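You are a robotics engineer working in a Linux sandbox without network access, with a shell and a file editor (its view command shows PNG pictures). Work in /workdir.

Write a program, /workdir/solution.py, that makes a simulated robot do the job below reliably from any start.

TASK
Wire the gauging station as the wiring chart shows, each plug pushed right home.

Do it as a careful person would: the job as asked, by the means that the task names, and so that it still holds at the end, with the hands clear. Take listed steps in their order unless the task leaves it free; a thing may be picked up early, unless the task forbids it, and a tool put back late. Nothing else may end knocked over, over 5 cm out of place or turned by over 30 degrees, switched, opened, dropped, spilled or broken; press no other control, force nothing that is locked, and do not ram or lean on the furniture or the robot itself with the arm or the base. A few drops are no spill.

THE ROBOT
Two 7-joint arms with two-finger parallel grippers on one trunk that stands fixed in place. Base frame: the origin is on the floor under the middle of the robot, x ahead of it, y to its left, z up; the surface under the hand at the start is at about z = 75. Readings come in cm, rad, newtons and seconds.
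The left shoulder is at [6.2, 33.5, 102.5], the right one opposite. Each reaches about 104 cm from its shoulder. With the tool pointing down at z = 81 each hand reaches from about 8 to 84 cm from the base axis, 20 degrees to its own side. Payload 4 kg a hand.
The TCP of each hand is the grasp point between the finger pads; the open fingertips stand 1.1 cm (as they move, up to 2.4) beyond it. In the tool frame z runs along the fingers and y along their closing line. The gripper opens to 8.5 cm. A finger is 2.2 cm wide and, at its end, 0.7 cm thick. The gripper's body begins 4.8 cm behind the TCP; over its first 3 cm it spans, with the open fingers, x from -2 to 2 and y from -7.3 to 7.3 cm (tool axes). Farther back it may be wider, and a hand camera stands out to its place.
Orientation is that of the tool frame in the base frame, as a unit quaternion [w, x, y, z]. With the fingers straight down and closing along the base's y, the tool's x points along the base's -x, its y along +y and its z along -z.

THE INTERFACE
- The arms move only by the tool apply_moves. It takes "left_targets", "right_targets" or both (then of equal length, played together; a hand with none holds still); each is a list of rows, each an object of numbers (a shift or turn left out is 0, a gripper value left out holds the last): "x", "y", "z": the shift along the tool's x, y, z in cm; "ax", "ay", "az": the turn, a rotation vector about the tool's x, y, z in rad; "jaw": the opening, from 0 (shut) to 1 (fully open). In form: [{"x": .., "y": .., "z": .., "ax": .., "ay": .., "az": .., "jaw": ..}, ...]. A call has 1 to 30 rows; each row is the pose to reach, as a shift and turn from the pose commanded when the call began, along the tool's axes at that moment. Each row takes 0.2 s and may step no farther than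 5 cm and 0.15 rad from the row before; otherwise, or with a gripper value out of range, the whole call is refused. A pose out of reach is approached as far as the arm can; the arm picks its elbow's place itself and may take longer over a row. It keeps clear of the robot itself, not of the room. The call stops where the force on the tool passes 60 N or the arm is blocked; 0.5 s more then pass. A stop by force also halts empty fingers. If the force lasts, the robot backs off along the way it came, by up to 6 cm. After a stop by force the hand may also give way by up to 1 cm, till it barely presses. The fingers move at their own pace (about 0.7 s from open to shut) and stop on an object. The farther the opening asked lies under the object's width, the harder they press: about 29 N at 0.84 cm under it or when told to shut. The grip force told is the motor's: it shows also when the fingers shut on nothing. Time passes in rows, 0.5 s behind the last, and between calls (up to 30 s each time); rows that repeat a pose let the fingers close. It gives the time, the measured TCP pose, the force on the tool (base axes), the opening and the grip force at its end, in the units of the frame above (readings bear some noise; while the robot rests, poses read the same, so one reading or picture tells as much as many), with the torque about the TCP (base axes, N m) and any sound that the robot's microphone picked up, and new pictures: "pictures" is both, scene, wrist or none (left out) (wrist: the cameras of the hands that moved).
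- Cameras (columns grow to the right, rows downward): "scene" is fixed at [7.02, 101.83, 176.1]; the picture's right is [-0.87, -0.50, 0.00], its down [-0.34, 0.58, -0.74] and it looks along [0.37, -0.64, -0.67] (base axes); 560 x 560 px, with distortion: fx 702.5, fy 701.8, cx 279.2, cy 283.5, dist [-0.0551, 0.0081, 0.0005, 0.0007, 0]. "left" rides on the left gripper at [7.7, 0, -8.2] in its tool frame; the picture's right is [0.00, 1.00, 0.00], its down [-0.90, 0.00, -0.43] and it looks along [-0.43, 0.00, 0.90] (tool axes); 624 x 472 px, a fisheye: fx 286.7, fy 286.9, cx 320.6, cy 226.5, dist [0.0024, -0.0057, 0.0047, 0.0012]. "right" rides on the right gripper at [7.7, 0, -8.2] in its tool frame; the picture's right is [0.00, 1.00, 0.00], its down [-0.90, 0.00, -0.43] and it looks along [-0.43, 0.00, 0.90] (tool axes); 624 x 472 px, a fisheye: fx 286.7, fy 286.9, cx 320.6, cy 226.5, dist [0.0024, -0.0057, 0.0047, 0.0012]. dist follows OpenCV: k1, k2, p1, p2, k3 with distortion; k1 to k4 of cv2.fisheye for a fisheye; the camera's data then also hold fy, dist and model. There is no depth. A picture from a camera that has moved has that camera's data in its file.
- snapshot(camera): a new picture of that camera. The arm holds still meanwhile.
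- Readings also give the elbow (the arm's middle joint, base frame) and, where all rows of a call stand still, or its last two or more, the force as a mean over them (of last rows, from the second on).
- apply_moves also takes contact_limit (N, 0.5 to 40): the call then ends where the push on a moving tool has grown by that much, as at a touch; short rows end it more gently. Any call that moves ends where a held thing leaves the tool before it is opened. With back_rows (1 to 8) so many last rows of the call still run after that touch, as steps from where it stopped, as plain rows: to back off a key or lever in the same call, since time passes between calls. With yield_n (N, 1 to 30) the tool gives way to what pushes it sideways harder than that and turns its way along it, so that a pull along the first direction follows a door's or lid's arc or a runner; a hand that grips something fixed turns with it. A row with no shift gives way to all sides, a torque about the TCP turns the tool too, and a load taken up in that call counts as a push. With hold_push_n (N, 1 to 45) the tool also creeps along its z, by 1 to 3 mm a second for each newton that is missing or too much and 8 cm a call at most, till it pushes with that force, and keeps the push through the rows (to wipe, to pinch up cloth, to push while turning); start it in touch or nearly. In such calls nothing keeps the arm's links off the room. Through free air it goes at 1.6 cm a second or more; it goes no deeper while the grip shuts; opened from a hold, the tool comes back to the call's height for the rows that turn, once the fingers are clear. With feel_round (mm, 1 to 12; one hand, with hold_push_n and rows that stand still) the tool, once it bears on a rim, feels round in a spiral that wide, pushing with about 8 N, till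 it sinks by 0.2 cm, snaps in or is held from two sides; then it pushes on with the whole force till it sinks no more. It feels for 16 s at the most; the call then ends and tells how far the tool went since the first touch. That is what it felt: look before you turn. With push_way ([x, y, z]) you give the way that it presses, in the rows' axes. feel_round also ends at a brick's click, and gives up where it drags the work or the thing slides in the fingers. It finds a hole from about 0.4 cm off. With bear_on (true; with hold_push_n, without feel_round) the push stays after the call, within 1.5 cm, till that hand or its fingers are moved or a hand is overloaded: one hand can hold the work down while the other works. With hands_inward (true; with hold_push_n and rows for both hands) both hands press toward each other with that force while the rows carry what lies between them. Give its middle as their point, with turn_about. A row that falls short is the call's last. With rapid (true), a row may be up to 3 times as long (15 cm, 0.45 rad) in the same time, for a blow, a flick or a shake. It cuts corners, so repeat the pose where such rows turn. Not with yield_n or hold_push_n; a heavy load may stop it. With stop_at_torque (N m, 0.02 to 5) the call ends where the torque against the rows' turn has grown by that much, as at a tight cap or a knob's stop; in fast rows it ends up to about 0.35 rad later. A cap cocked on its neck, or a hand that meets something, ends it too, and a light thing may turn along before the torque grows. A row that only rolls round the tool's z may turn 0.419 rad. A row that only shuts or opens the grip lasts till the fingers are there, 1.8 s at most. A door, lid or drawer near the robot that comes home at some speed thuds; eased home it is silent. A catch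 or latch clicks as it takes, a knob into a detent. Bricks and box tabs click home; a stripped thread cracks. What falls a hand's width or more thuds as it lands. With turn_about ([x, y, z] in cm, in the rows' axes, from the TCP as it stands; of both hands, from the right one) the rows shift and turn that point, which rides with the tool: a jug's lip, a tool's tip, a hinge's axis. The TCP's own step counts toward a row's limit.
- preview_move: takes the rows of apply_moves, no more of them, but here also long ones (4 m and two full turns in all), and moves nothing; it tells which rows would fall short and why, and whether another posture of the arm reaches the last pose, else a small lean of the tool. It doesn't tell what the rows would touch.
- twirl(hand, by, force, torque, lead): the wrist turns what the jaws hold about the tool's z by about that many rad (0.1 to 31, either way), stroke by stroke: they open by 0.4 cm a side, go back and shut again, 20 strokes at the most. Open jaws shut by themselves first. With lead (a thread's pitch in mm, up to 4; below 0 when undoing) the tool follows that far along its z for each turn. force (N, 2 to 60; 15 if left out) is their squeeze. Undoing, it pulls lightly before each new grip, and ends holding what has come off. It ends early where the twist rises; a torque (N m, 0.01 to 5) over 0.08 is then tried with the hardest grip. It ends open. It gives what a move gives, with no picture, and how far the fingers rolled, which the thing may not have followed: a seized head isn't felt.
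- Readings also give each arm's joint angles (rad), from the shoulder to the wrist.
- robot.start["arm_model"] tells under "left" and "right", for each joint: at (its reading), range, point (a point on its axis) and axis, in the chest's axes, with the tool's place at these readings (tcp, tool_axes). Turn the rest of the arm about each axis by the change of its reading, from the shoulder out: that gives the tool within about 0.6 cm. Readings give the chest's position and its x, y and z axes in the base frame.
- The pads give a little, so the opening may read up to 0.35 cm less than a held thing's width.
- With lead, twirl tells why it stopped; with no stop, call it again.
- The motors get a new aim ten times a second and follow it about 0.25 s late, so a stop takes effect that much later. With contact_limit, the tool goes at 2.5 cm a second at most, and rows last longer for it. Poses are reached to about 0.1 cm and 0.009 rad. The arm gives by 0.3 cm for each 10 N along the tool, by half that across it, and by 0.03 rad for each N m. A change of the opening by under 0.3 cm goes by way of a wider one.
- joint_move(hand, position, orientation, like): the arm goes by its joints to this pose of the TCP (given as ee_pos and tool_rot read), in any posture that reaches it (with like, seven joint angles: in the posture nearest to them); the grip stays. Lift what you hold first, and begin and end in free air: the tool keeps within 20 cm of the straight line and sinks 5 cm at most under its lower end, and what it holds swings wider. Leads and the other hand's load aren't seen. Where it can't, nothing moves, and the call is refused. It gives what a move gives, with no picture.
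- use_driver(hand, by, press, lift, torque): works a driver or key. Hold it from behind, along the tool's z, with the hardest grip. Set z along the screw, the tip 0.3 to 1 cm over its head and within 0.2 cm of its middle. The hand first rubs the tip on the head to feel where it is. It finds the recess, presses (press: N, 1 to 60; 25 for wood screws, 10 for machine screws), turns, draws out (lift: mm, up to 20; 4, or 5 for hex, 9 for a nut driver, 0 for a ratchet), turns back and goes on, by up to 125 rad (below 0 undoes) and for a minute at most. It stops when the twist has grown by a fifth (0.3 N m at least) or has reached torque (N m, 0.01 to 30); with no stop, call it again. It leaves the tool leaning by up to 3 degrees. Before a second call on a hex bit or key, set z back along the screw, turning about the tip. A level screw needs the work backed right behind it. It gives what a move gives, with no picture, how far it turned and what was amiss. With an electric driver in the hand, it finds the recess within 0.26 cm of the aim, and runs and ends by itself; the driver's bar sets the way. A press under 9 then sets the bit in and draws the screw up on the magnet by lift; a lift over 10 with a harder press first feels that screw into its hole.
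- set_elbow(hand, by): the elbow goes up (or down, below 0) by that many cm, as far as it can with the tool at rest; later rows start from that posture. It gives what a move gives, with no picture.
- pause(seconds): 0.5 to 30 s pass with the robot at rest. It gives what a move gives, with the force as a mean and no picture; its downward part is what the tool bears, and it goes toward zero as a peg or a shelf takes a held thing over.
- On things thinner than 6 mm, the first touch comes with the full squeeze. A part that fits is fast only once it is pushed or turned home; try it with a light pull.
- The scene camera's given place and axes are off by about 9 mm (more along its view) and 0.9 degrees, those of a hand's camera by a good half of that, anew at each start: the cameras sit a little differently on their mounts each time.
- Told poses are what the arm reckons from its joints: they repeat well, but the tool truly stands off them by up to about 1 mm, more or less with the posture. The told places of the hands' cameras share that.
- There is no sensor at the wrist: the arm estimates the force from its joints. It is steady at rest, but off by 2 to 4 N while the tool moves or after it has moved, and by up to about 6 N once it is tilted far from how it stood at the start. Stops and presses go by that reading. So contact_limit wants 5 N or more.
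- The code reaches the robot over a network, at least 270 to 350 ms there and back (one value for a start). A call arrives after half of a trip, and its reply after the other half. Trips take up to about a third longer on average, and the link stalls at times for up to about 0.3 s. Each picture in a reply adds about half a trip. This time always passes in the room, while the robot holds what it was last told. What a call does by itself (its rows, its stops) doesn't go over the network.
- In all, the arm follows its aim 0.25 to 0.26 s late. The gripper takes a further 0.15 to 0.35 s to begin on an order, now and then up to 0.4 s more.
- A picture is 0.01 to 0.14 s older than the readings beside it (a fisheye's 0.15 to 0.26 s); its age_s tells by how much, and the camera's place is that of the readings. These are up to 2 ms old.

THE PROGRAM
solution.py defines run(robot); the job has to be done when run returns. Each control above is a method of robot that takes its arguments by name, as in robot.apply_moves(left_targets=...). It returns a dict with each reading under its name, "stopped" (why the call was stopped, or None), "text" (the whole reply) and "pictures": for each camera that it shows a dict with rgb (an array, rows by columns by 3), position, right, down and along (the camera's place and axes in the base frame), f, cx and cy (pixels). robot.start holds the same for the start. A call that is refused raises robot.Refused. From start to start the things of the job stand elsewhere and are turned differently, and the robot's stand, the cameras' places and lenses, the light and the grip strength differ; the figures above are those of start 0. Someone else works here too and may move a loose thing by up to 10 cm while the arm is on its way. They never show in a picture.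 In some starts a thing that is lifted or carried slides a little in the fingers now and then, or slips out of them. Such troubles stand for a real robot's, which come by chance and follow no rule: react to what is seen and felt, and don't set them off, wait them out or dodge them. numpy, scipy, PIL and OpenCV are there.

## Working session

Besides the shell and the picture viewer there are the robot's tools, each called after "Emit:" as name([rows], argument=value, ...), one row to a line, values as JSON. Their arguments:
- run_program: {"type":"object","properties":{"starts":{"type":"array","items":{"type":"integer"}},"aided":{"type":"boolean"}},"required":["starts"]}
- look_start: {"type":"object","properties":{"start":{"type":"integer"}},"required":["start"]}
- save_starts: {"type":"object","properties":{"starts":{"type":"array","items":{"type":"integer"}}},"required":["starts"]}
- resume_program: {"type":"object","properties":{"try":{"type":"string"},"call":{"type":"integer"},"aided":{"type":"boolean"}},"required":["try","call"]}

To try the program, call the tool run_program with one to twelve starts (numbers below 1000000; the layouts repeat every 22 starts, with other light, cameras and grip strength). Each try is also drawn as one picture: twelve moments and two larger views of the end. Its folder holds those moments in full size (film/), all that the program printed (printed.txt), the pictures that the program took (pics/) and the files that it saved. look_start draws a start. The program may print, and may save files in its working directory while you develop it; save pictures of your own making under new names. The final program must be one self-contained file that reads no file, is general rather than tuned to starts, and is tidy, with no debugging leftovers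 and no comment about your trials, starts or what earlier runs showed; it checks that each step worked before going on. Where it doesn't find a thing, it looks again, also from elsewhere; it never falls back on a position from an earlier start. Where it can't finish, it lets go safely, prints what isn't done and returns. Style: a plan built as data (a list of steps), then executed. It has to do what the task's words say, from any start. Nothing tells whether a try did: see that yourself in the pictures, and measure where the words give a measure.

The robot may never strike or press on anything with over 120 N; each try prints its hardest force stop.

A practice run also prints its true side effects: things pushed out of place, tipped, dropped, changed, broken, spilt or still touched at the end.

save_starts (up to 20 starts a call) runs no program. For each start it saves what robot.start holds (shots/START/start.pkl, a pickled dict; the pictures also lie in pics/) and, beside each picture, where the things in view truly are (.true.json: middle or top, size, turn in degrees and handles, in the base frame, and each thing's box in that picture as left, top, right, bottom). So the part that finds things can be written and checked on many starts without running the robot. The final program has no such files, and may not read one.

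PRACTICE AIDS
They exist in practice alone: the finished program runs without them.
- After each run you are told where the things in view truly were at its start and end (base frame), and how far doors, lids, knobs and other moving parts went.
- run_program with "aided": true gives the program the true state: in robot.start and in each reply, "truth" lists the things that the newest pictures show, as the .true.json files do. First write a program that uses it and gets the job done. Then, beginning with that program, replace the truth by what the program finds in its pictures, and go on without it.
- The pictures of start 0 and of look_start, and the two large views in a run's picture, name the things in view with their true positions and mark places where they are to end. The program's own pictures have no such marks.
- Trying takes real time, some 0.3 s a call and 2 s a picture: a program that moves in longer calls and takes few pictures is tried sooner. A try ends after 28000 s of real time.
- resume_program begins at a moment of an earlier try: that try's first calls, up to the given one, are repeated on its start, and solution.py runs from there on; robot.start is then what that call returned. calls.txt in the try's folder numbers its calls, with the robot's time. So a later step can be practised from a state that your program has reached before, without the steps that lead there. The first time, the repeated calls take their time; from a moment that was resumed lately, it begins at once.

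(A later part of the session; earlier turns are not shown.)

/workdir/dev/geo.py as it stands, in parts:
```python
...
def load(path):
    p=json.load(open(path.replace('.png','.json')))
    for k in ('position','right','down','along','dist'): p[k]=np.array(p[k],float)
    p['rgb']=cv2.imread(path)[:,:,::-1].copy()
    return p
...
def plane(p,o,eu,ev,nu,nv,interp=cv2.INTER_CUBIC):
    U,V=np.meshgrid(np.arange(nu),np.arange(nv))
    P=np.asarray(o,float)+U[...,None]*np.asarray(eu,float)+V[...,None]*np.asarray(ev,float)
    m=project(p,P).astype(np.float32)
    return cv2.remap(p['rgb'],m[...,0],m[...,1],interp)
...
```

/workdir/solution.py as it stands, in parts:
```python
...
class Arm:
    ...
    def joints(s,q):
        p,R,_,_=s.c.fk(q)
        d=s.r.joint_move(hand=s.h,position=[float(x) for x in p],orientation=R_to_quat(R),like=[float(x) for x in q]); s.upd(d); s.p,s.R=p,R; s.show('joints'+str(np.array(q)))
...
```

View /workdir/tmp/a.png

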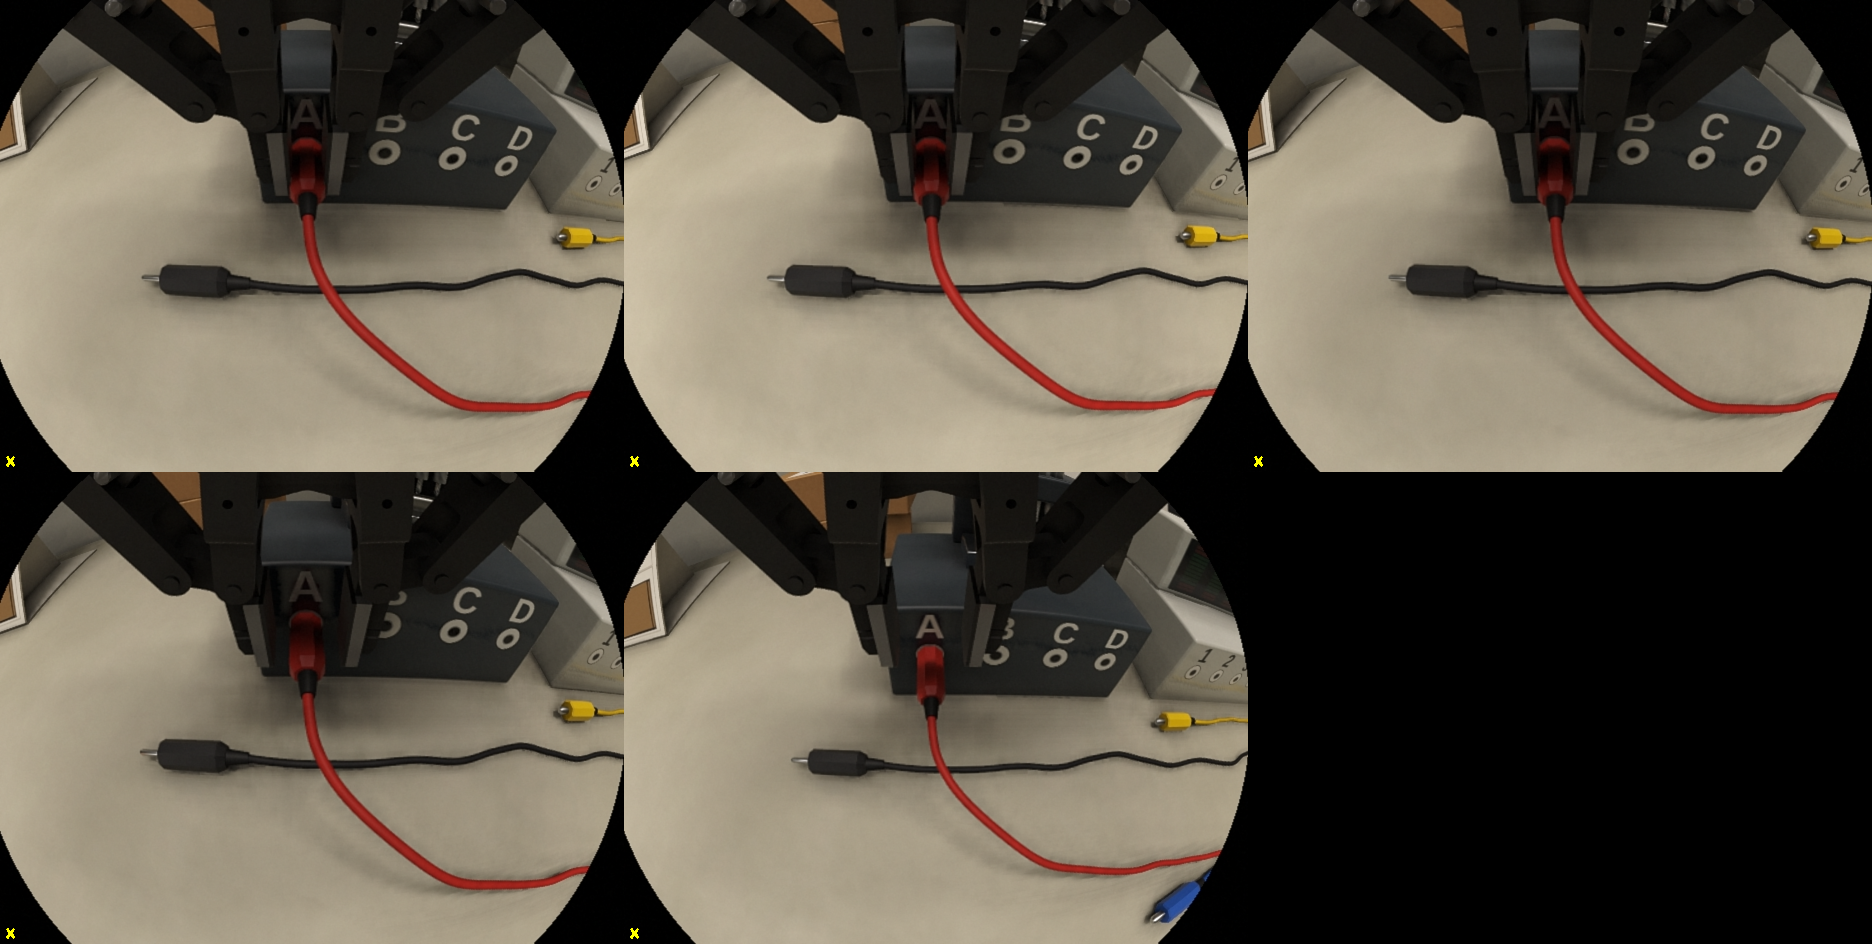

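```bash
cd /workdir; cat > tmp/st.py <<'EOF'
import sys; sys.path.insert(0,'dev')
from geo import *
from scipy import ndimage as ndi
S=0.1
def templ(bg,hole=0.3,blur=1.5):
    g=np.arange(-12,13)*S; r=np.hypot(*np.meshgrid(g,g))
    t=np.where(r<hole,0.05,np.where(r<0.8,1.0,np.where(r<0.88,0.1,bg))).astype(np.float32)
    return cv2.GaussianBlur(t,(0,0),blur)
def score(p):
    xs=np.arange(50,85,0.2); g=dict(p,rgb=p['rgb'].astype(np.float32).mean(2))
    out=[]
    for x in xs:
        s=plane(g,[x,60+1.2,79.2+1.2],[0,-S,0],[0,0,-S],1225,25,cv2.INTER_LINEAR)
        out.append([cv2.matchTemplate(s,t,cv2.TM_CCOEFF_NORMED)[0] for t in (templ(0.2),templ(0.85))])
    return xs,np.array(out)
for i in range(22):
    res=[]
    for c in ('left','right'):
        p=load(f'shots/{i}/pics/000_{c}.png'); xs,m=score(p)
        a=m[:,0]; pk=(a==ndi.maximum_filter(a,(9,19)))&(a>0.72)
        res.append(' '.join(f'({xs[u]:.1f},{60-v*S:.1f},{a[u,v]:.2f})' for u,v in sorted(zip(*np.nonzero(pk)),key=lambda t:t[1])))
    print(i,'L',res[0],'\n   R',res[1])
EOF
python3 tmp/st.py
```

```text
0 L (73.4,39.8,0.75) (71.8,39.6,0.94) (71.8,35.8,0.93) (73.4,35.8,0.81) (71.8,32.0,0.93) (71.8,28.1,0.89) (73.6,27.6,0.82) (72.2,-12.7,0.88) (72.4,-24.3,0.81) 
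   R (73.4,42.7,0.73) (71.2,40.3,0.86) (73.4,38.8,0.84) (71.4,36.7,0.84) (71.4,32.9,0.84) (71.4,-10.5,0.92) (71.6,-21.5,0.87)
1 L (66.4,31.0,0.95) (68.2,27.4,0.85) (66.4,27.2,0.94) (66.4,23.4,0.95) (66.4,19.7,0.93) (68.2,19.5,0.80) (66.2,-19.4,0.88) (66.4,-30.4,0.84) 
   R (69.0,33.1,0.75) (67.4,30.9,0.86) (69.0,29.1,0.82) (67.2,26.9,0.83) (67.2,23.0,0.87) (68.8,21.0,0.82) (67.2,19.3,0.89) (66.8,-20.6,0.91) (66.6,-31.5,0.91)
2 L (61.8,25.0,0.90) (63.2,21.6,0.87) (61.8,21.2,0.91) (63.2,17.6,0.75) (61.8,17.4,0.94) (61.8,13.6,0.93) (63.2,13.6,0.88) (61.8,-26.1,0.86) (62.0,-37.3,0.82) 
   R (67.0,44.5,0.72) (63.0,28.2,0.77) (61.4,26.3,0.89) (63.0,24.3,0.85) (61.4,22.5,0.84) (61.4,18.6,0.85) (61.4,14.8,0.85) (61.2,-25.1,0.90)
3 L (72.2,40.0,0.93) (73.8,39.8,0.77) (72.2,36.1,0.90) (73.8,35.7,0.83) (72.2,32.2,0.89) (74.0,31.5,0.72) (72.2,28.3,0.88) (74.0,27.4,0.77) (72.2,-12.1,0.83) (72.4,-23.4,0.79) 
   R (72.8,42.6,0.77) (70.8,40.3,0.89) (72.8,38.7,0.80) (70.8,36.6,0.82) (70.6,-10.6,0.96) (70.6,-21.5,0.95)
4 L (63.4,25.5,0.75) (62.0,25.0,0.88) (63.6,21.6,0.78) (62.0,21.2,0.85) (62.0,17.4,0.89) (62.0,13.5,0.90) (63.6,13.4,0.77) (62.6,-27.1,0.83) (62.6,-38.1,0.77) 
   R (63.4,25.9,0.76) (61.8,23.4,0.88) (63.4,22.1,0.80) (61.8,19.7,0.87) (61.8,16.0,0.90) (63.4,14.4,0.84) (61.8,12.4,0.87) (61.6,-26.6,0.94) (61.6,-37.5,0.88)
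5 L (63.0,25.8,0.77) (61.4,25.5,0.94) (63.0,21.8,0.85) (61.4,21.6,0.91) (61.4,17.8,0.89) (63.0,17.7,0.74) (61.2,14.0,0.92) (62.8,13.7,0.78) (60.8,-25.9,0.85) (60.6,-36.7,0.85) 
   R (61.0,24.7,0.84) (62.2,22.8,0.81) (60.8,20.7,0.82) (60.8,17.0,0.81) (62.4,15.2,0.79) (60.8,13.3,0.83) (60.8,-25.8,0.94) (60.8,-36.7,0.89)
6 L (61.6,35.4,0.90) (63.4,31.8,0.78) (61.6,31.5,0.92) (61.6,27.7,0.95) (61.6,23.8,0.93) (63.2,23.7,0.77) (61.4,-16.0,0.91) (61.4,-27.1,0.84) 
   R (62.6,37.6,0.74) (61.2,35.1,0.87) (62.6,33.7,0.81) (61.2,31.3,0.87) (61.2,27.5,0.87) (62.6,25.6,0.82) (61.2,23.6,0.86) (61.4,-16.2,0.95) (61.4,-27.1,0.90)
7 L (70.2,36.6,0.73) (68.4,36.1,0.94) (70.2,32.6,0.85) (68.4,32.2,0.93) (70.2,28.5,0.75) (68.4,28.4,0.94) (68.4,24.5,0.93) (70.2,24.4,0.82) (68.2,-15.6,0.90) (68.2,-26.6,0.85) 
   R (67.8,37.6,0.75) (66.4,35.4,0.88) (67.8,33.6,0.82) (66.4,31.6,0.83) (66.4,27.8,0.86) (67.8,25.7,0.83) (66.4,24.0,0.86) (66.4,-15.7,0.95) (66.4,-26.6,0.86)
8 L (70.4,21.1,0.94) (72.2,17.5,0.81) (70.4,17.4,0.93) (70.4,13.7,0.93) (72.2,13.7,0.74) (70.4,10.1,0.91) (72.2,9.8,0.87) (70.4,-28.1,0.90) (70.4,-38.5,0.85) 
   R (73.4,21.7,0.77) (71.4,19.5,0.91) (73.4,17.7,0.85) (71.4,15.7,0.90) (73.4,13.8,0.75) (71.4,11.9,0.92) (73.4,9.8,0.83) (71.4,8.2,0.91) (71.4,-31.4,0.93) (71.6,-42.4,0.88)
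9 L (59.2,24.3,0.91) (60.6,20.8,0.79) (59.2,20.6,0.89) (59.2,17.0,0.86) (60.6,16.9,0.74) (59.2,13.3,0.85) (60.6,13.1,0.78) (59.6,-25.5,0.85) (59.6,-36.2,0.79) 
   R (62.2,28.0,0.78) (60.8,25.7,0.88) (62.2,23.9,0.85) (60.8,21.8,0.84) (62.2,19.8,0.72) (60.8,17.9,0.81) (62.2,15.7,0.79) (61.0,14.2,0.81) (61.2,-26.3,0.93) (61.4,-37.5,0.90)
10 L (62.6,31.5,0.73) (61.2,30.8,0.92) (62.6,27.5,0.79) (61.0,26.9,0.91) (61.0,23.1,0.94) (62.4,19.4,0.78) (61.0,19.3,0.90) (60.4,-20.2,0.94) (60.2,-30.9,0.85) 
   R (62.8,32.4,0.76) (61.4,29.9,0.82) (62.8,28.5,0.81) (61.2,25.9,0.81) (61.2,22.1,0.83) (62.8,20.5,0.81) (61.2,18.3,0.85) (61.0,-21.6,0.95) (61.0,-32.6,0.89)
11 L (66.4,30.3,0.94) (68.2,26.8,0.79) (66.4,26.5,0.95) (66.4,22.7,0.95) (66.4,18.9,0.94) (68.2,18.8,0.82) (66.0,-20.5,0.92) (66.0,-31.4,0.86) 
   R (68.4,32.7,0.78) (66.8,30.4,0.86) (68.6,29.1,0.77) (66.8,26.5,0.83) (66.8,22.7,0.88) (68.4,20.8,0.81) (66.8,18.9,0.87) (60.6,-17.1,0.73) (66.4,-21.3,0.95) (66.4,-32.4,0.87)
12 L (65.8,40.5,0.88) (66.0,36.9,0.91) (67.4,36.7,0.86) (66.0,33.4,0.91) (67.4,32.9,0.75) (66.0,29.8,0.90) (67.6,29.1,0.80) (66.4,-8.0,0.85) (66.6,-18.6,0.77) 
   R (66.6,38.5,0.89) (68.2,36.8,0.85) (66.6,34.8,0.84) (66.6,31.1,0.89) (68.2,29.1,0.89) (66.4,27.3,0.82) (66.4,-11.5,0.95) (66.4,-22.3,0.89)
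13 L (74.0,25.2,0.77) (71.8,24.8,0.97) (74.0,21.2,0.83) (71.8,21.0,0.96) (71.8,17.2,0.95) (74.0,17.1,0.74) (71.8,13.3,0.94) (74.0,13.1,0.80) (72.0,-26.9,0.92) (72.2,-38.3,0.88) 
   R (72.6,28.8,0.75) (70.8,25.8,0.91) (72.6,24.8,0.80) (70.8,22.0,0.88) (70.8,18.2,0.87) (72.6,16.7,0.78) (70.6,14.2,0.87) (82.8,-18.7,0.78) (70.4,-25.6,0.98) (70.4,-36.5,0.84)
14 L (70.6,24.8,0.95) (72.4,21.3,0.79) (70.6,21.0,0.93) (70.6,17.2,0.95) (70.6,13.4,0.94) (72.4,13.3,0.76) (70.4,-26.1,0.93) (70.4,-37.1,0.86) 
   R (72.8,26.7,0.76) (71.0,24.7,0.88) (72.8,22.9,0.81) (71.0,21.0,0.86) (71.0,17.2,0.87) (72.8,15.0,0.79) (71.0,13.5,0.85) (71.0,-25.9,0.93)
15 L (60.4,29.9,0.91) (62.0,26.5,0.84) (60.4,26.1,0.87) (60.6,22.3,0.88) (60.6,18.5,0.88) (62.0,18.5,0.84) (60.8,-21.2,0.87) (61.0,-32.3,0.82) 
   R (62.2,31.7,0.73) (61.0,29.7,0.91) (62.2,27.8,0.80) (61.0,25.9,0.87) (61.0,22.2,0.88) (62.2,19.9,0.80) (61.0,18.4,0.88) (60.8,-20.9,0.88) (60.8,-31.8,0.80)
16 L (61.8,39.7,0.96) (63.4,36.5,0.81) (61.8,35.9,0.91) (61.8,32.1,0.93) (63.4,28.5,0.79) (61.8,28.4,0.92) (62.0,-11.2,0.92) (62.0,-22.1,0.85) 
   R (80.6,51.8,0.77) (62.6,42.8,0.78) (61.2,39.9,0.85) (62.6,38.9,0.80) (61.2,36.1,0.82) (61.2,32.3,0.84) (62.6,30.9,0.80) (61.2,28.6,0.86) (74.0,-4.1,0.75) (61.2,-11.0,0.91) (61.2,-21.9,0.85)
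17 L (65.8,34.9,0.92) (67.4,31.3,0.78) (65.8,31.1,0.89) (65.8,27.4,0.85) (66.0,23.6,0.86) (67.4,23.4,0.76) (66.2,-16.3,0.90) (66.2,-27.3,0.83) 
   R (68.2,38.4,0.76) (66.6,35.8,0.88) (68.2,34.5,0.75) (66.6,32.0,0.84) (66.4,28.0,0.89) (68.0,26.3,0.80) (66.4,24.2,0.87) (79.0,-8.9,0.76) (66.0,-15.7,0.97) (65.8,-26.7,0.88)
18 L (73.4,20.9,0.75) (71.6,20.6,0.92) (73.6,17.0,0.82) (71.6,16.9,0.88) (71.8,13.1,0.92) (71.8,9.3,0.91) (73.6,9.1,0.79) (71.8,-29.9,0.89) (72.0,-40.9,0.82) 
   R (74.6,22.4,0.78) (72.6,20.3,0.91) (74.6,18.5,0.86) (72.4,16.3,0.95) (72.4,12.5,0.94) (74.6,10.5,0.80) (72.2,8.6,0.93) (71.6,-31.1,0.96)
19 L (68.2,36.4,0.76) (66.4,35.8,0.87) (68.0,32.3,0.80) (66.4,32.0,0.91) (66.4,28.1,0.93) (66.4,24.3,0.94) (68.2,24.1,0.80) (66.2,-16.0,0.91) (66.2,-27.2,0.86) 
   R (84.2,39.6,0.75) (67.4,36.1,0.75) (66.0,34.0,0.87) (67.4,32.3,0.86) (65.8,30.1,0.83) (67.4,28.4,0.73) (65.8,26.4,0.86) (67.4,24.6,0.85) (65.8,22.7,0.88) (65.4,-16.2,0.92)
20 L (68.8,36.7,0.73) (67.2,36.2,0.94) (68.8,32.6,0.80) (67.2,32.3,0.91) (67.2,28.5,0.93) (67.2,24.7,0.92) (68.8,24.5,0.81) (67.2,-15.0,0.95) 
   R (69.6,38.9,0.77) (67.6,35.7,0.90) (69.4,34.6,0.81) (67.6,31.8,0.89) (67.6,28.0,0.90) (69.6,26.6,0.82) (67.6,24.1,0.91) (80.8,-9.2,0.74) (67.8,-16.4,0.97) (67.8,-27.6,0.89)
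21 L (62.4,25.8,0.73) (61.2,25.5,0.93) (62.4,21.9,0.86) (61.2,21.7,0.87) (61.2,17.9,0.85) (62.4,17.9,0.75) (61.0,14.1,0.83) (62.4,13.9,0.86) (60.8,-25.4,0.90) (60.8,-36.2,0.73) 
   R (63.8,28.7,0.72) (62.4,26.5,0.85) (63.8,24.7,0.82) (62.4,22.6,0.87) (62.4,18.7,0.86) (63.8,16.4,0.78) (62.4,14.8,0.84) (62.2,-25.9,0.91) (62.2,-37.0,0.84)
```

```bash
cd /workdir; mkdir -p src; cat > src/a_head.py <<'EOF'
"""Wires the gauging station as its chart shows.

Lengths are in cm, angles in rad, forces in N; places are in the robot's base frame.
"""
from collections import namedtuple

import cv2
import numpy as np
from scipy import ndimage, optimize
from scipy.spatial.transform import Rotation

TABLE = 75.0
UP = np.array([0.0, 0.0, 1.0])
SOCKET_HEIGHT = 4.2
CAMERA = np.array([7.7, 0.0, -8.2])


class Trouble(Exception):
    """A step did not work out."""


def unit(v):
    return np.asarray(v, float) / np.linalg.norm(v)


def turn(rotvec):
    return cv2.Rodrigues(np.asarray(rotvec, float))[0]


def rotvec(matrix):
    return Rotation.from_matrix(matrix).as_rotvec()


def wrap(angle):
    return (angle + np.pi) % (2 * np.pi) - np.pi


def ahead(heading):
    return np.array([np.cos(heading), np.sin(heading), 0.0])


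def attitude(heading, tilt=0.0, roll=0.0):
    """Tool axes: fingers down, camera behind, fingertips swung ahead by tilt and left by roll."""
    return turn([0, 0, heading]) @ turn([roll, 0, 0]) @ turn([0, -tilt, 0]) @ np.diag([-1.0, 1, -1])


EOF
cat > src/b_arm.py <<'EOF'
# ---------------------------------------------------------------- arms

class Chain:
    """Kinematics of one arm."""

    def __init__(self, start, hand):
        model = start["arm_model"][hand]
        chest, origin = np.array(start["chest axes"]).T, np.array(start["chest position"])
        self.rest, self.limit = np.array(model["at"]), np.array(model["range"])
        self.points = np.array(model["point"]) @ chest.T + origin
        self.axes = np.array([unit(chest @ axis) for axis in model["axis"]])
        self.tcp = chest @ model["tcp"] + origin
        self.tool = Rotation.from_matrix(chest @ np.array(model["tool_axes"]).T).as_matrix()

    def forward(self, q):
        """TCP, tool axes, and each joint's point and axis."""
        rot, shift, points, axes = np.eye(3), np.zeros(3), [], []
        for point, axis, angle in zip(self.points, self.axes, np.asarray(q) - self.rest):
            points.append(rot @ point + shift)
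            axes.append(rot @ axis)
            rot = rot @ turn(axis * angle)
            shift = points[-1] - rot @ point
        return rot @ self.tcp + shift, rot @ self.tool, np.array(points), np.array(axes)

    @staticmethod
    def lean(points):
        """How far the elbow is swung to the left about the line from shoulder to wrist."""
        line = unit(points[5] - points[1])
        left = unit([-line[1], line[0], 0.0])
        elbow = points[3] - points[1]
        return np.arctan2(elbow @ left, elbow @ np.cross(line, left))

    def inverse(self, pos, rot, seed, lean):
        """Joint angles near seed for a pose and an elbow lean, or None."""
        q = np.array(seed, float)
        for _ in range(40):
            tcp, tool, points, axes = self.forward(q)
            now = self.lean(points)
            error = np.r_[(pos - tcp) / 30, rotvec(rot @ tool.T), lean - now]
            if np.abs(error).max() < 2e-3:
                return wrap(q)
            jac = np.vstack([np.cross(axes, tcp - points).T / 30, axes.T, np.zeros(7)])
            for i in range(4):
                moved = points.copy()
                moved[i + 1:] += 1e-4 * np.cross(axes[i], points[i + 1:] - points[i])
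                jac[6, i] = (self.lean(moved) - now) / 1e-4
            step = np.linalg.solve(jac.T @ jac + 1e-4 * np.eye(7), jac.T @ error)
            q += step * min(1.0, 0.4 / np.abs(step).max())
        return None


class Arm:
    """One arm with its gripper and camera.

    It works with the wrist turned over, which puts the stops of the last joint behind the hand,
    and with the elbow leaning left, away from the wall at the bench's right end.
    """
    TURN_OVER = {"left": (-0.75, 0.25, -0.9, 1.5, 0.35), "right": (1.05, 0.25, 0.9, 1.5, -0.35)}
    HOME = {"left": (36.0, 44.0, 110.0), "right": (34.0, -28.0, 110.0)}
    JOINT_ROOM = np.array([0.15, 0.15, 0.15, 0.08, 0.12, 0.15, 0.2])

    def __init__(self, robot, hand):
        self.robot, self.hand = robot, hand
        self.chain = Chain(robot.start, hand)
        self.mount = np.zeros(6)
        *upper, twist = self.TURN_OVER[hand]
        self.seed = np.r_[upper, twist - np.sign(twist) * np.pi, -1.2, 0.0]
        self.read(robot.start)
        self.aim = self.pos, self.rot

    def read(self, reply):
        w, x, y, z = reply[self.hand + "_tool_rot"]
        self.rot = Rotation.from_quat([x, y, z, w]).as_matrix()
        self.pos = np.array(reply[self.hand + "_ee_pos"], float)
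        self.force = np.array(reply[self.hand + "_wrist_force"], float)
        self.width = reply[self.hand + "_gripper_width"]
        self.joints = np.array(reply[self.hand + "_joint angles"], float)
        self.text = reply["text"]

    def look(self):
        return View(self.robot.snapshot(camera=self.hand)["pictures"][self.hand], self.mount)

    def posture(self, pos, rot):
        """Joint angles that reach a pose with room at every joint, or None."""
        chain = self.chain
        wrist = pos - rot[:, 2] * np.linalg.norm(chain.tcp - chain.points[5])
        if np.linalg.norm(wrist - chain.points[1]) > 72.0:
            return None
        for lean in (0.45, 0.75, 1.0):
            q = chain.inverse(pos, rot, self.seed, lean)
            if q is None:
                continue
            if q[5] > 0:
                q[4:] = wrap(q[4] + np.pi), -q[5], wrap(q[6] + np.pi)
            room = np.minimum(q - chain.limit[:, 0], chain.limit[:, 1] - q)
            if (room > self.JOINT_ROOM).all() and q[4] * self.seed[4] > 0 and q[1] > 0:
                return q
        return None

    def to_joints(self, q, pose=None):
        pos, rot = pose or self.chain.forward(q)[:2]
        x, y, z, w = Rotation.from_matrix(rot).as_quat().tolist()
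        try:
            reply = self.robot.joint_move(hand=self.hand, position=pos.tolist(),
                                          orientation=[w, x, y, z], like=np.asarray(q).tolist())
        except self.robot.Refused as refusal:
            raise Trouble(f"the {self.hand} arm cannot go there: {refusal}")
        self.read(reply)
        self.aim = (self.pos, self.rot) if reply["stopped"] else (pos, rot)
        if reply["stopped"] or np.linalg.norm(self.pos - pos) > 1.5:
            raise Trouble(f"the {self.hand} arm was stopped: {reply['stopped']}")

    def swing(self, pos, rot):
        """Goes through free air by the joints, ending in the working posture."""
        pos = np.asarray(pos, float)
        q = self.posture(pos, rot)
        if q is None:
            raise Trouble(f"{pos.round()} is out of the {self.hand} arm's reach")
        self.to_joints(q, (pos, rot))

    def turn_wrist_over(self):
        *upper, twist = self.TURN_OVER[self.hand]
        self.to_joints(np.r_[upper, twist, 0.5, np.clip(self.joints[6], -2.8, 2.8)])
        self.to_joints(np.r_[self.seed[:5], -0.5, 0.0])

    def rows(self, path, jaw=None):
        """Rows for apply_moves through a list of poses."""
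        pos, rot = self.aim
        rows = [dict(zip(("x", "y", "z", "ax", "ay", "az"),
                         np.r_[rot.T @ (p - pos), rotvec(rot.T @ r)].tolist())) for p, r in path]
        return [dict(row, jaw=jaw / 8.5) for row in rows] if jaw is not None else rows

    def follow(self, waypoints, jaw=None, stride=4.0, rest=0, **options):
        """Moves in straight lines through (place, axes) pairs; returns why it stopped early, or None."""
        path, (pos, rot) = [], self.aim
        for goal, goal_rot in waypoints:
            spin = rotvec(rot.T @ goal_rot)
            n = int(np.ceil(max(np.linalg.norm(goal - pos) / stride, np.linalg.norm(spin) / 0.13, 1)))
            path += [(pos + (goal - pos) * i / n, rot @ turn(spin * i / n)) for i in range(1, n + 1)]
            pos, rot = path[-1]
        path += path[-1:] * rest
        while path:
            n = next((i for i, (_, r) in enumerate(path[:30])
                      if np.linalg.norm(rotvec(self.aim[1].T @ r)) > 2.0), 30)
            part, path = path[:n], path[n:]
            reply = self.robot.apply_moves(**{self.hand + "_targets": self.rows(part, jaw)}, **options)
            self.read(reply)
            self.aim = part[-1]
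            short = (np.linalg.norm(self.pos - self.aim[0]) > 2.0
                     or np.linalg.norm(rotvec(self.rot.T @ self.aim[1])) > 0.08 or "short" in self.text)
            if reply["stopped"] or short or "hold_push_n" in options:
                self.aim = self.pos, self.rot
                return reply["stopped"] or ("fell short" if short else None)
        return None

    def move(self, pos=None, rot=None, **options):
        pos = self.aim[0] if pos is None else np.asarray(pos, float)
        return self.follow([(pos, self.aim[1] if rot is None else rot)], **options)

    def go_home(self):
        home = np.array(self.HOME[self.hand])
        if np.linalg.norm(self.pos - home) > 2.0:
            self.swing(home, attitude(0.0, 0.1))


EOF
cat > src/c_view.py <<'EOF'
# ---------------------------------------------------------------- pictures

class View:
    """A hand camera's picture; mount is the camera's shift and turn from its told pose."""

    def __init__(self, picture, mount):
        self.rgb = picture["rgb"].astype(np.float32)
        self.told = np.array(picture["position"], float), np.array(
            [picture["right"], picture["down"], picture["along"]], float)
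        self.focal = np.array([picture["f"], picture["fy"]])
        self.centre = np.array([picture["cx"], picture["cy"]])
        self.dist = np.array(picture["dist"], float)
        self.set_mount(mount)

    def set_mount(self, mount):
        pos, axes = self.told
        self.pos, self.axes = pos + axes.T @ mount[:3], turn(mount[3:]).T @ axes

    def project(self, points):
        local = (np.asarray(points, float) - self.pos) @ self.axes.T
        radius = np.hypot(local[..., 0], local[..., 1]) + 1e-9
        angle = np.arctan2(radius, local[..., 2])
        bent = angle * np.polyval(np.r_[self.dist[::-1], 1.0], angle * angle)
        return self.centre + self.focal * local[..., :2] * (bent / radius)[..., None]

    def sample(self, points):
        """Colours at a two-dimensional array of points."""
        return cv2.remap(self.rgb, self.project(points).astype(np.float32), None, cv2.INTER_LINEAR)


def grid(origin, first, a, second, b):
    """The points origin + a[i] * first + b[j] * second."""
    return origin + a[:, None, None] * np.asarray(first) + b[None, :, None] * np.asarray(second)


def peaks(score, size, floor):
    """Indices of the local maxima over floor, best first."""
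    found = np.argwhere((score == ndimage.maximum_filter(score, size)) & (score > floor))
    return sorted(map(tuple, found), key=lambda index: -score[index])


def camera_pose(place, heading, tilt, roll=0.0):
    """The hand's pose that puts its camera at a place."""
    rot = attitude(heading, tilt, roll)
    return place - rot @ CAMERA, rot


EOF
cat > src/d_station.py <<'EOF'
# ---------------------------------------------------------------- the station

def ring_pattern(panel, step, blur):
    """A socket from the front: dark hole, light ring, dark rim, then the panel's shade."""
    ticks = np.arange(-round(1.1 / step), round(1.1 / step) + 1) * step
    radius = np.hypot(*np.meshgrid(ticks, ticks))
    shade = np.select([radius < 0.28, radius < 0.8, radius < 0.88], [0.05, 1.0, 0.1], panel)
    return cv2.GaussianBlur(shade.astype(np.float32), (0, 0), blur / step)


def find_row(views):
    """The two ends of the row of sockets, left one first, from distant views; or None."""
    xs, ys = np.arange(40.0, 90.0, 0.2), np.arange(70.0, -70.0, -0.1)
    pattern, spots = ring_pattern(0.2, 0.1, 0.15), []
    for view in views:
        strips = (view.sample(grid([x, 0, TABLE + SOCKET_HEIGHT], UP, np.arange(-11, 12) * 0.1, [0, 1, 0], ys))
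                  for x in xs)
        score = np.array([cv2.matchTemplate(s.mean(2), pattern, cv2.TM_CCOEFF_NORMED)[0] for s in strips])
        spots += [(xs[i], ys[j + 11], score[i, j]) for i, j in peaks(score, (25, 25), 0.8)[:12]]
    best, best_score = None, 0.0
    places, scores = np.array(spots).reshape(-1, 3)[:, :2], np.array(spots).reshape(-1, 3)[:, 2]
    for a in places:
        for b in places:
            if a[1] - b[1] < 30.0:
                continue
            along = unit(b - a)
            near = np.abs((places - a) @ [along[1], -along[0]]) < 1.2
            if near.sum() >= 5 and scores[near].sum() > best_score:
                best, best_score = places[near], scores[near].sum()
    if best is None:
        return None
    line = np.polyfit(best[:, 1], best[:, 0], 1)
    return [np.array([np.polyval(line, y), y, TABLE + SOCKET_HEIGHT]) for y in (best[:, 1].max(), best[:, 1].min())]


def find_rings(view, origin, left, span):
    """Sockets on the upright plane through origin: (offset to the left, pixel, panel colour)."""
    step = 0.05
    us, vs = np.arange(span[0], span[1], step), np.arange(-2.4, 2.4, step)
    points = grid(origin, UP, vs, left, us)
    image = view.sample(points)
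    grey = image.mean(2)
    score = np.max([cv2.matchTemplate(grey, ring_pattern(panel, step, 0.07), cv2.TM_CCOEFF_NORMED)
                    for panel in (0.15, 0.5, 0.85)], axis=0)
    margin, rings = (len(vs) - len(score)) // 2, []
    for i, j in peaks(score, 61, 0.8):
        if not (0 < i < score.shape[0] - 1 and 0 < j < score.shape[1] - 1):
            continue
        di, dj = ((a - c) / (2 * (a - 2 * b + c)) for a, b, c in (score[i - 1:i + 2, j], score[i, j - 1:j + 2]))
        point = points[i + margin, j + margin] + (di * UP + dj * left) * step
        sight = point - view.pos
        if np.linalg.norm(sight) < 40.0 and abs(unit(sight) @ left) < 0.75:
            panel = np.median(image[i + margin - 4:i + margin + 5, [j, j + 2 * margin]], axis=(0, 1))
            rings.append(((point - origin) @ left, view.project(point), panel / grey[i + margin, j + margin + 11]))
    return rings


def adjust(sightings, guesses, hands):
    """Fits the sockets' places and the cameras' mounts to (hand, view, socket number, pixel) sightings."""
    def unpack(x):
        return {hand: x[6 * i:6 * i + 6] for i, hand in enumerate(hands)}, x[6 * len(hands):].reshape(-1, 3)

    def misfit(x):
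        mounts, places = unpack(x)
        for hand, view in {(hand, view) for hand, view, _, _ in sightings}:
            view.set_mount(mounts[hand])
        errors = [view.project(places[k]) - pixel for _, view, k, pixel in sightings]
        priors = [mount / np.repeat([1.0, 0.02], 3) for mount in mounts.values()]
        return np.concatenate(errors + priors + [(places - guesses).ravel() / 5.0])

    fit = optimize.least_squares(misfit, np.r_[np.zeros(6 * len(hands)), guesses.ravel()], loss="soft_l1")
    return (*unpack(fit.x), np.median(np.abs(fit.fun[:2 * len(sightings)])))


EOF
cat > tmp/run1.py <<'EOF'
import pickle
def run(robot):
    arms={h:Arm(robot,h) for h in ('left','right')}
    L,R=arms['left'],arms['right']; log=[]
    def look(a,name):
        p=robot.snapshot(camera=a.hand)['pictures'][a.hand]; log.append(dict(p,name=name,hand=a.hand,tp=a.pos,tR=a.rot)); return View(p,a.mount)
    try:
        views=[]
        for a,y in ((L,27),(R,-22)):
            a.turn_wrist_over()
            a.swing(*camera_pose(np.array([35,y,112.]),0,0.35)); views.append(look(a,'far'))
        ends=find_row(views); print(ends)
        left=unit(ends[0]-ends[1]); face=np.arctan2(-left[0],left[1]); n=np.linalg.norm(ends[0]-ends[1])
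        for a,o in ((L,R),(R,L)):
            o.go_home()
            for f,az,el,roll in ((0.1,0,0.9,0),(0.2,-0.65,0.65,0),(0.3,0.65,0.65,0),(0.45,0,0.45,0),(0.35,0,0.75,0.4),(0.2,0,0.75,-0.4)):
                f=f if a is L else 1-f
                t=ends[0]-left*n*f; h=face+az
                ray=ahead(h)*np.cos(el)-UP*np.sin(el)
                try: a.swing(*camera_pose(t-25*ray,h,np.pi/2-el-0.36,roll))
                except Trouble as e: print(e); continue
                look(a,'cal'); print(a.hand,a.pos.round(1),a.joints.round(2))
        R.go_home()
        L.swing(*camera_pose(ends[0]-left*28-ahead(face)*12+UP*38,face,0.95)); look(L,'chart')
        for a,u in ((L,9),(R,59)):
            a.swing(*camera_pose(ends[0]-left*u-ahead(face)*27+UP*30,face,0.05)); look(a,'survey')
    finally:
        pickle.dump(log,open('log.pkl','wb'))
EOF
cat src/[a-d]_*.py > tmp/lib.py; cat tmp/lib.py tmp/run1.py > solution.py
cat > tmp/t.py <<'EOF'
from lib import *
import pickle,time
np.set_printoptions(precision=2,suppress=True,linewidth=170)
class Rb: start=pickle.load(open('shots/0/start.pkl','rb'))
for h in ('left','right'):
    a=Arm(Rb,h); *u,t=a.TURN_OVER[h]
    for q in (np.r_[u,t,0.5,2.5],np.r_[u,t,0,0],np.r_[a.seed[:5],-0.5,0],a.seed):
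        tcp,Rr,P,A=a.chain.forward(q); print(h,tcp,P[3],P[5],a.chain.lean(P))
    t0=time.time();print(a.posture(np.array(a.HOME[h]),attitude(0,0.1)),time.time()-t0)
    print(a.posture(*camera_pose(np.array([35,27 if h=='left' else -22,112.]),0,0.35)))
for i in range(0,22,3):
    s=pickle.load(open(f'shots/{i}/start.pkl','rb')); t0=time.time()
    print(find_row([View(s['pictures'][h],np.zeros(6)) for h in ('left','right')]),time.time()-t0)
EOF
python3 tmp/t.py
```

```text
left [ 69.48  33.35 123.9 ] [ 12.73  40.36 143.37] [ 43.62  34.99 140.82] 0.27529774584174366
left [ 74.1   30.33 138.18] [ 12.73  40.36 143.37] [ 43.62  34.99 140.82] 0.27529774584174366
left [ 69.5   33.41 123.93] [ 12.73  40.36 143.37] [ 43.62  35.03 140.84] 0.27508133806170104
left [ 52.96  38.11 111.49] [ 12.73  40.36 143.37] [ 43.62  35.03 140.84] 0.27508133806170104
[-1.85  0.3  -1.8   1.72 -2.85 -1.4   0.02] 0.004528045654296875
[-1.18  0.31 -1.71  1.85 -2.6  -1.07 -0.69]
right [ 68.17 -12.57 123.44] [ 12.11 -23.93 143.13] [ 42.98 -18.66 140.34] 0.27527517248511746
right [ 73.47 -14.08 137.73] [ 12.11 -23.93 143.13] [ 42.98 -18.66 140.34] 0.27527517248511746
right [ 68.18 -12.64 123.41] [ 12.11 -23.93 143.13] [ 42.98 -18.71 140.32] 0.2755962195774422
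right [ 50.99 -13.04 110.97] [ 12.11 -23.93 143.13] [ 42.98 -18.71 140.32] 0.2755962195774422
[ 2.16  0.3   2.36  1.84  2.91 -1.42  0.23] 0.004739284515380859
[ 1.86  0.28  1.85  1.87  2.84 -1.01  0.07]
[array([71.61, 40.5 , 79.2 ]), array([ 71.97, -24.3 ,  79.2 ])] 1.8599305152893066
[array([72.36, 40.  , 79.2 ]), array([ 70.47, -21.5 ,  79.2 ])] 1.7197184562683105
[array([61.56, 35.4 , 79.2 ]), array([ 61.36, -27.1 ,  79.2 ])] 1.4388179779052734
[array([61.11, 25.7 , 79.2 ]), array([ 61.39, -37.5 ,  79.2 ])] 1.4009957313537598
[array([66.28, 40.5 , 79.2 ]), array([ 66.5, -22.3,  79.2])] 1.3092377185821533
[array([60.92, 29.9 , 79.2 ]), array([ 60.92, -32.3 ,  79.2 ])] 1.3751306533813477
[array([72.1, 20.6, 79.2]), array([ 71.78, -40.9 ,  79.2 ])] 1.4969367980957031
[array([61.9, 26.5, 79.2]), array([ 62.27, -37.  ,  79.2 ])] 1.5069653987884521
```

```bash
cd /workdir; python3 - <<'EOF'
s=open('src/b_arm.py').read()
s=s.replace("for lean in (0.45, 0.75, 1.0):","for lean in (0.3, 0.5, 0.75, 1.0):")
a=s.index("    def swing(self"); b=s.index("    def turn_wrist_over")
s=s[:a]+s[b:]
s=s.replace('''    def go_home(self):
        home = np.array(self.HOME[self.hand])
        if np.linalg.norm(self.pos - home) > 2.0:
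            self.swing(home, attitude(0.0, 0.1))
''','''    def travel(self, pos, rot, **options):
        """Goes through free air in a straight line, turning the hand the way its wrist allows."""
        pos = np.asarray(pos, float)
        q = self.posture(pos, rot)
        if q is None:
            raise Trouble(f"{pos.round()} is out of the {self.hand} arm's reach")
        waypoints = [(pos, rot)]
        if abs(q[6] - self.joints[6]) > 2.0:
            waypoints.insert(0, ((self.aim[0] + pos) / 2, self.chain.forward((q + self.joints) / 2)[1]))
        stop = self.follow(waypoints, **options)
        if stop == "fell short":
            self.to_joints(q, (pos, rot))
        elif stop:
            raise Trouble(f"the {self.hand} arm was stopped: {stop}")

    def go_home(self):
        home = np.array(self.HOME[self.hand])
        if np.linalg.norm(self.pos - home) > 2.0:
            self.travel(home, attitude(0.0, 0.1))
''')
open('src/b_arm.py','w').write(s)
EOF
cat > dev/wrap.py <<'EOF'


# ---- development logging
import pickle as _pickle
np.set_printoptions(precision=2, suppress=True, linewidth=200)
class _Spy:
    def __init__(s, r):
        s._r = r; s.start = r.start; s.Refused = r.Refused; s.n = 0; s.f = open('trace.txt', 'w'); s.pics = []
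        s.chain = {h: Chain(r.start, h) for h in ('left', 'right')}
    def __getattr__(s, name):
        def call(**kw):
            import traceback
            who = '>'.join(f.name for f in traceback.extract_stack()[:-1] if f.filename.endswith('solution.py') and f.name not in ('run', '_run', '<module>', 'follow', 'move', 'look'))
            try: d = getattr(s._r, name)(**kw)
            except s.Refused as e:
                print('REFUSED', name, e, who, file=s.f, flush=True); raise
            s.n += 1
            if name == 'snapshot':
                p = d['pictures'][kw['camera']]
                s.pics.append(dict(p, name=f'{s.n} ' + who[-45:], n=s.n, hand=kw['camera'], truth=d.get('truth'), state=s.last if hasattr(s, 'last') else None))
                print(s.n, 'pic', len(s.pics) - 1, kw['camera'], who, file=s.f, flush=True)
            elif 'left_ee_pos' in d:
                s.last = {k: v for k, v in d.items() if k not in ('pictures', 'text')}
                hs = [h for h in ('left', 'right') if h + '_targets' in kw or kw.get('hand') == h]
                ex = [l[:150] for l in d['text'].split('\n') if not l.startswith(('left_', 'right_', 'chest', 't:', 'left joints', 'right joints', 'stops so'))]
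                for h in hs:
                    q = d[h + '_joint angles']
                    print(s.n, d['t'], name[:5], h, np.array(d[h + '_ee_pos']), 'F', np.array(d[h + '_wrist_force']), 'w', d[h + '_gripper_width'],
                          'lean %.2f' % Chain.lean(s.chain[h].forward(q)[2]), 'ey %.0f' % d[h + '_elbow'][1], 'q5-7', np.array(q[4:]), who, ex or '', file=s.f, flush=True)
            return d
        return call
_run = run
def run(robot):
    spy = _Spy(robot)
    import builtins
    def _p(*a, **k):
        if 'file' not in k: builtins.print('##', *a, file=spy.f, flush=True)
        builtins.print(*a, **k)
    globals()['print'] = _p
    try: _run(spy)
    finally:
        _pickle.dump(spy.pics, open('log.pkl', 'wb'))
EOF
cat > tmp/run1.py <<'EOF'
def run(robot):
    arms={h:Arm(robot,h) for h in ('left','right')}
    L,R=arms['left'],arms['right']
    views=[]
    for a,y in ((L,27),(R,-22)):
        a.turn_wrist_over()
        a.travel(*camera_pose(np.array([35,y,112.]),0,0.35)); views.append(a.look())
    ends=find_row(views); print(ends)
    left=unit(ends[0]-ends[1]); face=np.arctan2(-left[0],left[1]); n=np.linalg.norm(ends[0]-ends[1])
    for a,o in ((L,R),(R,L)):
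        o.go_home()
        for f,az,el,roll in ((0.1,0,0.9,0),(0.2,-0.65,0.65,0),(0.3,0.65,0.65,0),(0.45,0,0.45,0),(0.35,0,0.75,0.4),(0.2,0,0.75,-0.4)):
            f=f if a is L else 1-f
            t=ends[0]-left*n*f; h=face+az
            ray=ahead(h)*np.cos(el)-UP*np.sin(el)
            try: a.travel(*camera_pose(t-25*ray,h,np.pi/2-el-0.36,roll))
            except Trouble as e: print(e); continue
            a.look()
    R.go_home()
    L.travel(*camera_pose(ends[0]-left*28-ahead(face)*12+UP*38,face,0.95)); L.look()
    for a,u in ((L,9),(R,59)):
        a.travel(*camera_pose(ends[0]-left*u-ahead(face)*27+UP*30,face,0.05)); a.look()
EOF
cat src/[a-d]_*.py > tmp/lib.py; cat tmp/lib.py tmp/run1.py dev/wrap.py > solution.py
```

```text
(no output)
```

Emit:
run_program(starts=[3,7,9,18])

```text
start 3: the program ran to its end; ended at 93 s after 41 calls; force stops 0; side effects: none; picture: runs/009_start3/film.png
truly, at the start (base frame, cm): green lead middle [40.9, 5.0, 75.2]; green plug middle [39.8, 32.4, 75.7], turned -37.0 degrees; green plug middle [42.1, -22.5, 75.7], turned -64.0 degrees; white lead middle [49.3, -3.6, 75.2]; white plug middle [49.0, 24.1, 75.7], turned -108.0 degrees; white plug middle [49.6, -31.3, 75.7], turned -42.0 degrees; red lead middle [50.1, 22.7, 75.2]; red plug middle [48.0, 50.1, 75.7], turned -31.0 degrees; red plug middle [51.9, -4.7, 75.7], turned -16.0 degrees; blue lead middle [53.8, 9.3, 75.2]; blue plug middle [55.1, 36.8, 75.7], turned -105.0 degrees; blue plug middle [52.5, -18.1, 75.7], turned -74.0 degrees; black lead middle [68.0, 23.0, 75.2]; black plug middle [68.5, 50.7, 75.7], turned -63.0 degrees; black plug middle [67.3, -4.7, 75.7], turned -101.0 degrees; yellow lead middle [58.9, 0.5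, 75.2]
truly, at the end (base frame, cm): green lead middle [40.9, 5.0, 75.2]; green plug middle [39.8, 32.4, 75.7], turned -37.0 degrees; green plug middle [42.1, -22.5, 75.7], turned -64.0 degrees; white lead middle [49.3, -3.6, 75.2]; white plug middle [49.0, 24.1, 75.7], turned -108.0 degrees; white plug middle [49.6, -31.3, 75.7], turned -42.0 degrees; red lead middle [50.1, 22.7, 75.2]; red plug middle [48.0, 50.1, 75.7], turned -31.0 degrees; red plug middle [51.9, -4.7, 75.7], turned -16.0 degrees; blue lead middle [53.8, 9.3, 75.2]; blue plug middle [55.1, 36.8, 75.7], turned -105.0 degrees; blue plug middle [52.5, -18.1, 75.7], turned -74.0 degrees; black lead middle [68.0, 23.0, 75.2]; black plug middle [68.5, 50.7, 75.7], turned -63.0 degrees; black plug middle [67.3, -4.7, 75.7], turned -101.0 degrees; yellow lead middle [58.9, 0.5, 75.2]
[array([71.69, 43.9 , 79.2 ]), array([ 70.29, -21.6 ,  79.2 ])]

start 7: the program ran to its end; ended at 90 s after 41 calls; force stops 0; side effects: none; picture: runs/009_start7/film.png
truly, at the start (base frame, cm): green lead middle [35.7, -0.5, 75.2]; green plug middle [32.1, 26.8, 75.7], turned -6.0 degrees; green plug middle [39.3, -27.7, 75.7], turned -34.0 degrees; white lead middle [43.8, -1.7, 75.3]; white plug middle [41.9, 25.4, 75.7], turned -3.0 degrees; white plug middle [44.5, -28.8, 75.7], turned -88.0 degrees; red lead middle [43.1, 10.3, 75.3]; red plug middle [49.6, 37.0, 75.7], turned -57.0 degrees; red plug middle [36.4, -16.4, 75.8], turned -107.0 degrees; blue lead middle [61.3, 10.8, 75.2]; blue plug middle [59.5, 38.3, 75.7], turned 20.0 degrees; blue plug middle [63.1, -16.7, 75.7], turned 47.0 degrees; black lead middle [55.0, 12.2, 75.3]; black plug middle [55.2, 39.9, 75.7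], turned -24.0 degrees; black plug middle [56.9, -15.3, 75.7], turned -80.0 degrees; yellow lead middle [55.7, 3.1, 75.2]
truly, at the end (base frame, cm): green lead middle [35.7, -0.5, 75.2]; green plug middle [32.1, 26.8, 75.7], turned -6.0 degrees; green plug middle [39.3, -27.7, 75.7], turned -34.0 degrees; white lead middle [43.8, -1.7, 75.3]; white plug middle [41.9, 25.4, 75.7], turned -3.0 degrees; white plug middle [44.5, -28.8, 75.7], turned -88.0 degrees; red lead middle [43.1, 10.3, 75.3]; red plug middle [49.6, 37.0, 75.7], turned -57.0 degrees; red plug middle [36.4, -16.4, 75.8], turned -107.0 degrees; blue lead middle [61.3, 10.8, 75.2]; blue plug middle [59.5, 38.3, 75.7], turned 20.0 degrees; blue plug middle [63.1, -16.7, 75.7], turned 47.0 degrees; black lead middle [55.0, 12.2, 75.3]; black plug middle [55.2, 39.9, 75.7], turned -24.0 degrees; black plug middle [56.9, -15.3, 75.7], turned -80.0 degrees; yellow lead middle [55.7, 3.1, 75.2]
[array([68.24, 36.3 , 79.2 ]), array([ 66.04, -26.7 ,  79.2 ])]

start 9: the program ran to its end; ended at 105 s after 43 calls; force stops 0; side effects: none; picture: runs/009_start9/film.png
truly, at the start (base frame, cm): green lead middle [34.3, 7.4, 75.2]; green plug middle [34.7, 34.9, 75.7], turned -40.0 degrees; green plug middle [33.0, -20.0, 75.7], turned -22.0 degrees; white lead middle [35.5, -6.9, 75.2]; white plug middle [37.2, 20.8, 75.7], turned -111.0 degrees; white plug middle [33.8, -34.5, 75.7], turned -53.0 degrees; red lead middle [40.6, 3.1, 75.2]; red plug middle [38.1, 30.5, 75.7], turned -39.0 degrees; red plug middle [43.0, -24.2, 75.7], turned -43.0 degrees; blue lead middle [53.8, -23.2, 75.2]; blue plug middle [55.2, 4.2, 75.7], turned -44.0 degrees; blue plug middle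 [52.3, -50.7, 75.7], turned -73.0 degrees; black lead middle [49.0, 6.7, 75.3]; black plug middle [42.7, 33.5, 75.7], turned -61.0 degrees; black plug middle [55.4, -20.1, 75.7], turned -81.0 degrees; yellow lead middle [50.8, -6.5, 75.3]
truly, at the end (base frame, cm): green lead middle [34.3, 7.4, 75.2]; green plug middle [34.7, 34.9, 75.7], turned -40.0 degrees; green plug middle [33.0, -20.0, 75.7], turned -22.0 degrees; white lead middle [35.5, -6.9, 75.2]; white plug middle [37.2, 20.8, 75.7], turned -111.0 degrees; white plug middle [33.8, -34.5, 75.7], turned -53.0 degrees; red lead middle [40.6, 3.1, 75.2]; red plug middle [38.1, 30.5, 75.7], turned -39.0 degrees; red plug middle [43.0, -24.2, 75.7], turned -43.0 degrees; blue lead middle [53.8, -23.2, 75.2]; blue plug middle [55.2, 4.2, 75.7], turned -44.0 degrees; blue plug middle [52.3, -50.7, 75.7], turned -73.0 degrees; black lead middle [49.0, 6.7, 75.3]; black plug middle [42.7, 33.5, 75.7], turned -61.0 degrees; black plug middle [55.4, -20.1, 75.7], turned -81.0 degrees; yellow lead middle [50.8, -6.5, 75.3]
[array([59.94, 25.3 , 79.2 ]), array([ 60.49, -37.3 ,  79.2 ])]

start 18: the program ran to its end; ended at 104 s after 42 calls; force stops 0; side effects: none; picture: runs/009_start18/film.png
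truly, at the start (base frame, cm): green lead middle [44.1, 3.6, 75.2]; green plug middle [46.4, 31.0, 75.7], turned -44.0 degrees; green plug middle [41.9, -23.8, 75.7], turned -71.0 degrees; white lead middle [45.6, -12.8, 75.2]; white plug middle [47.2, 14.9, 75.7], turned -112.0 degrees; white plug middle [44.0, -40.4, 75.7], turned -46.0 degrees; red lead middle [53.2, -3.5, 75.2]; red plug middle [55.8, 23.9, 75.7], turned -37.0 degrees; red plug middle [50.6, -30.9, 75.7], turned -48.0 degrees; blue lead middle [63.2, -25.2, 75.2]; blue plug middle [68.4, 1.8, 75.7], turned -97.0 degrees; blue plug middle [58.1, -52.2, 75.7], turned -118.0 degrees; black lead middle [60.6, 3.6, 75.3]; black plug middle [62.3, 31.3, 75.7], turned -141.0 degrees; black plug middle [58.6, -24.0, 75.8], turned -97.0 degrees; yellow lead middle [59.6, -13.5, 75.5]
truly, at the end (base frame, cm): green lead middle [44.1, 3.6, 75.2]; green plug middle [46.4, 31.0, 75.7], turned -44.0 degrees; green plug middle [41.9, -23.8, 75.7], turned -71.0 degrees; white lead middle [45.6, -12.8, 75.2]; white plug middle [47.2, 14.9, 75.7], turned -112.0 degrees; white plug middle [44.0, -40.4, 75.7], turned -46.0 degrees; red lead middle [53.2, -3.5, 75.2]; red plug middle [55.8, 23.9, 75.7], turned -37.0 degrees; red plug middle [50.6, -30.9, 75.7], turned -48.0 degrees; blue lead middle [63.2, -25.2, 75.2]; blue plug middle [68.4, 1.8, 75.7], turned -97.0 degrees; blue plug middle [58.1, -52.2, 75.7], turned -118.0 degrees; black lead middle [60.6, 3.6, 75.3]; black plug middle [62.3, 31.3, 75.7], turned -141.0 degrees; black plug middle [58.6, -24.0, 75.8], turned -97.0 degrees; yellow lead middle [59.6, -13.5, 75.5]
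[array([72.27, 20.9 , 79.2 ]), array([ 71.85, -41.6 ,  79.2 ])]
```

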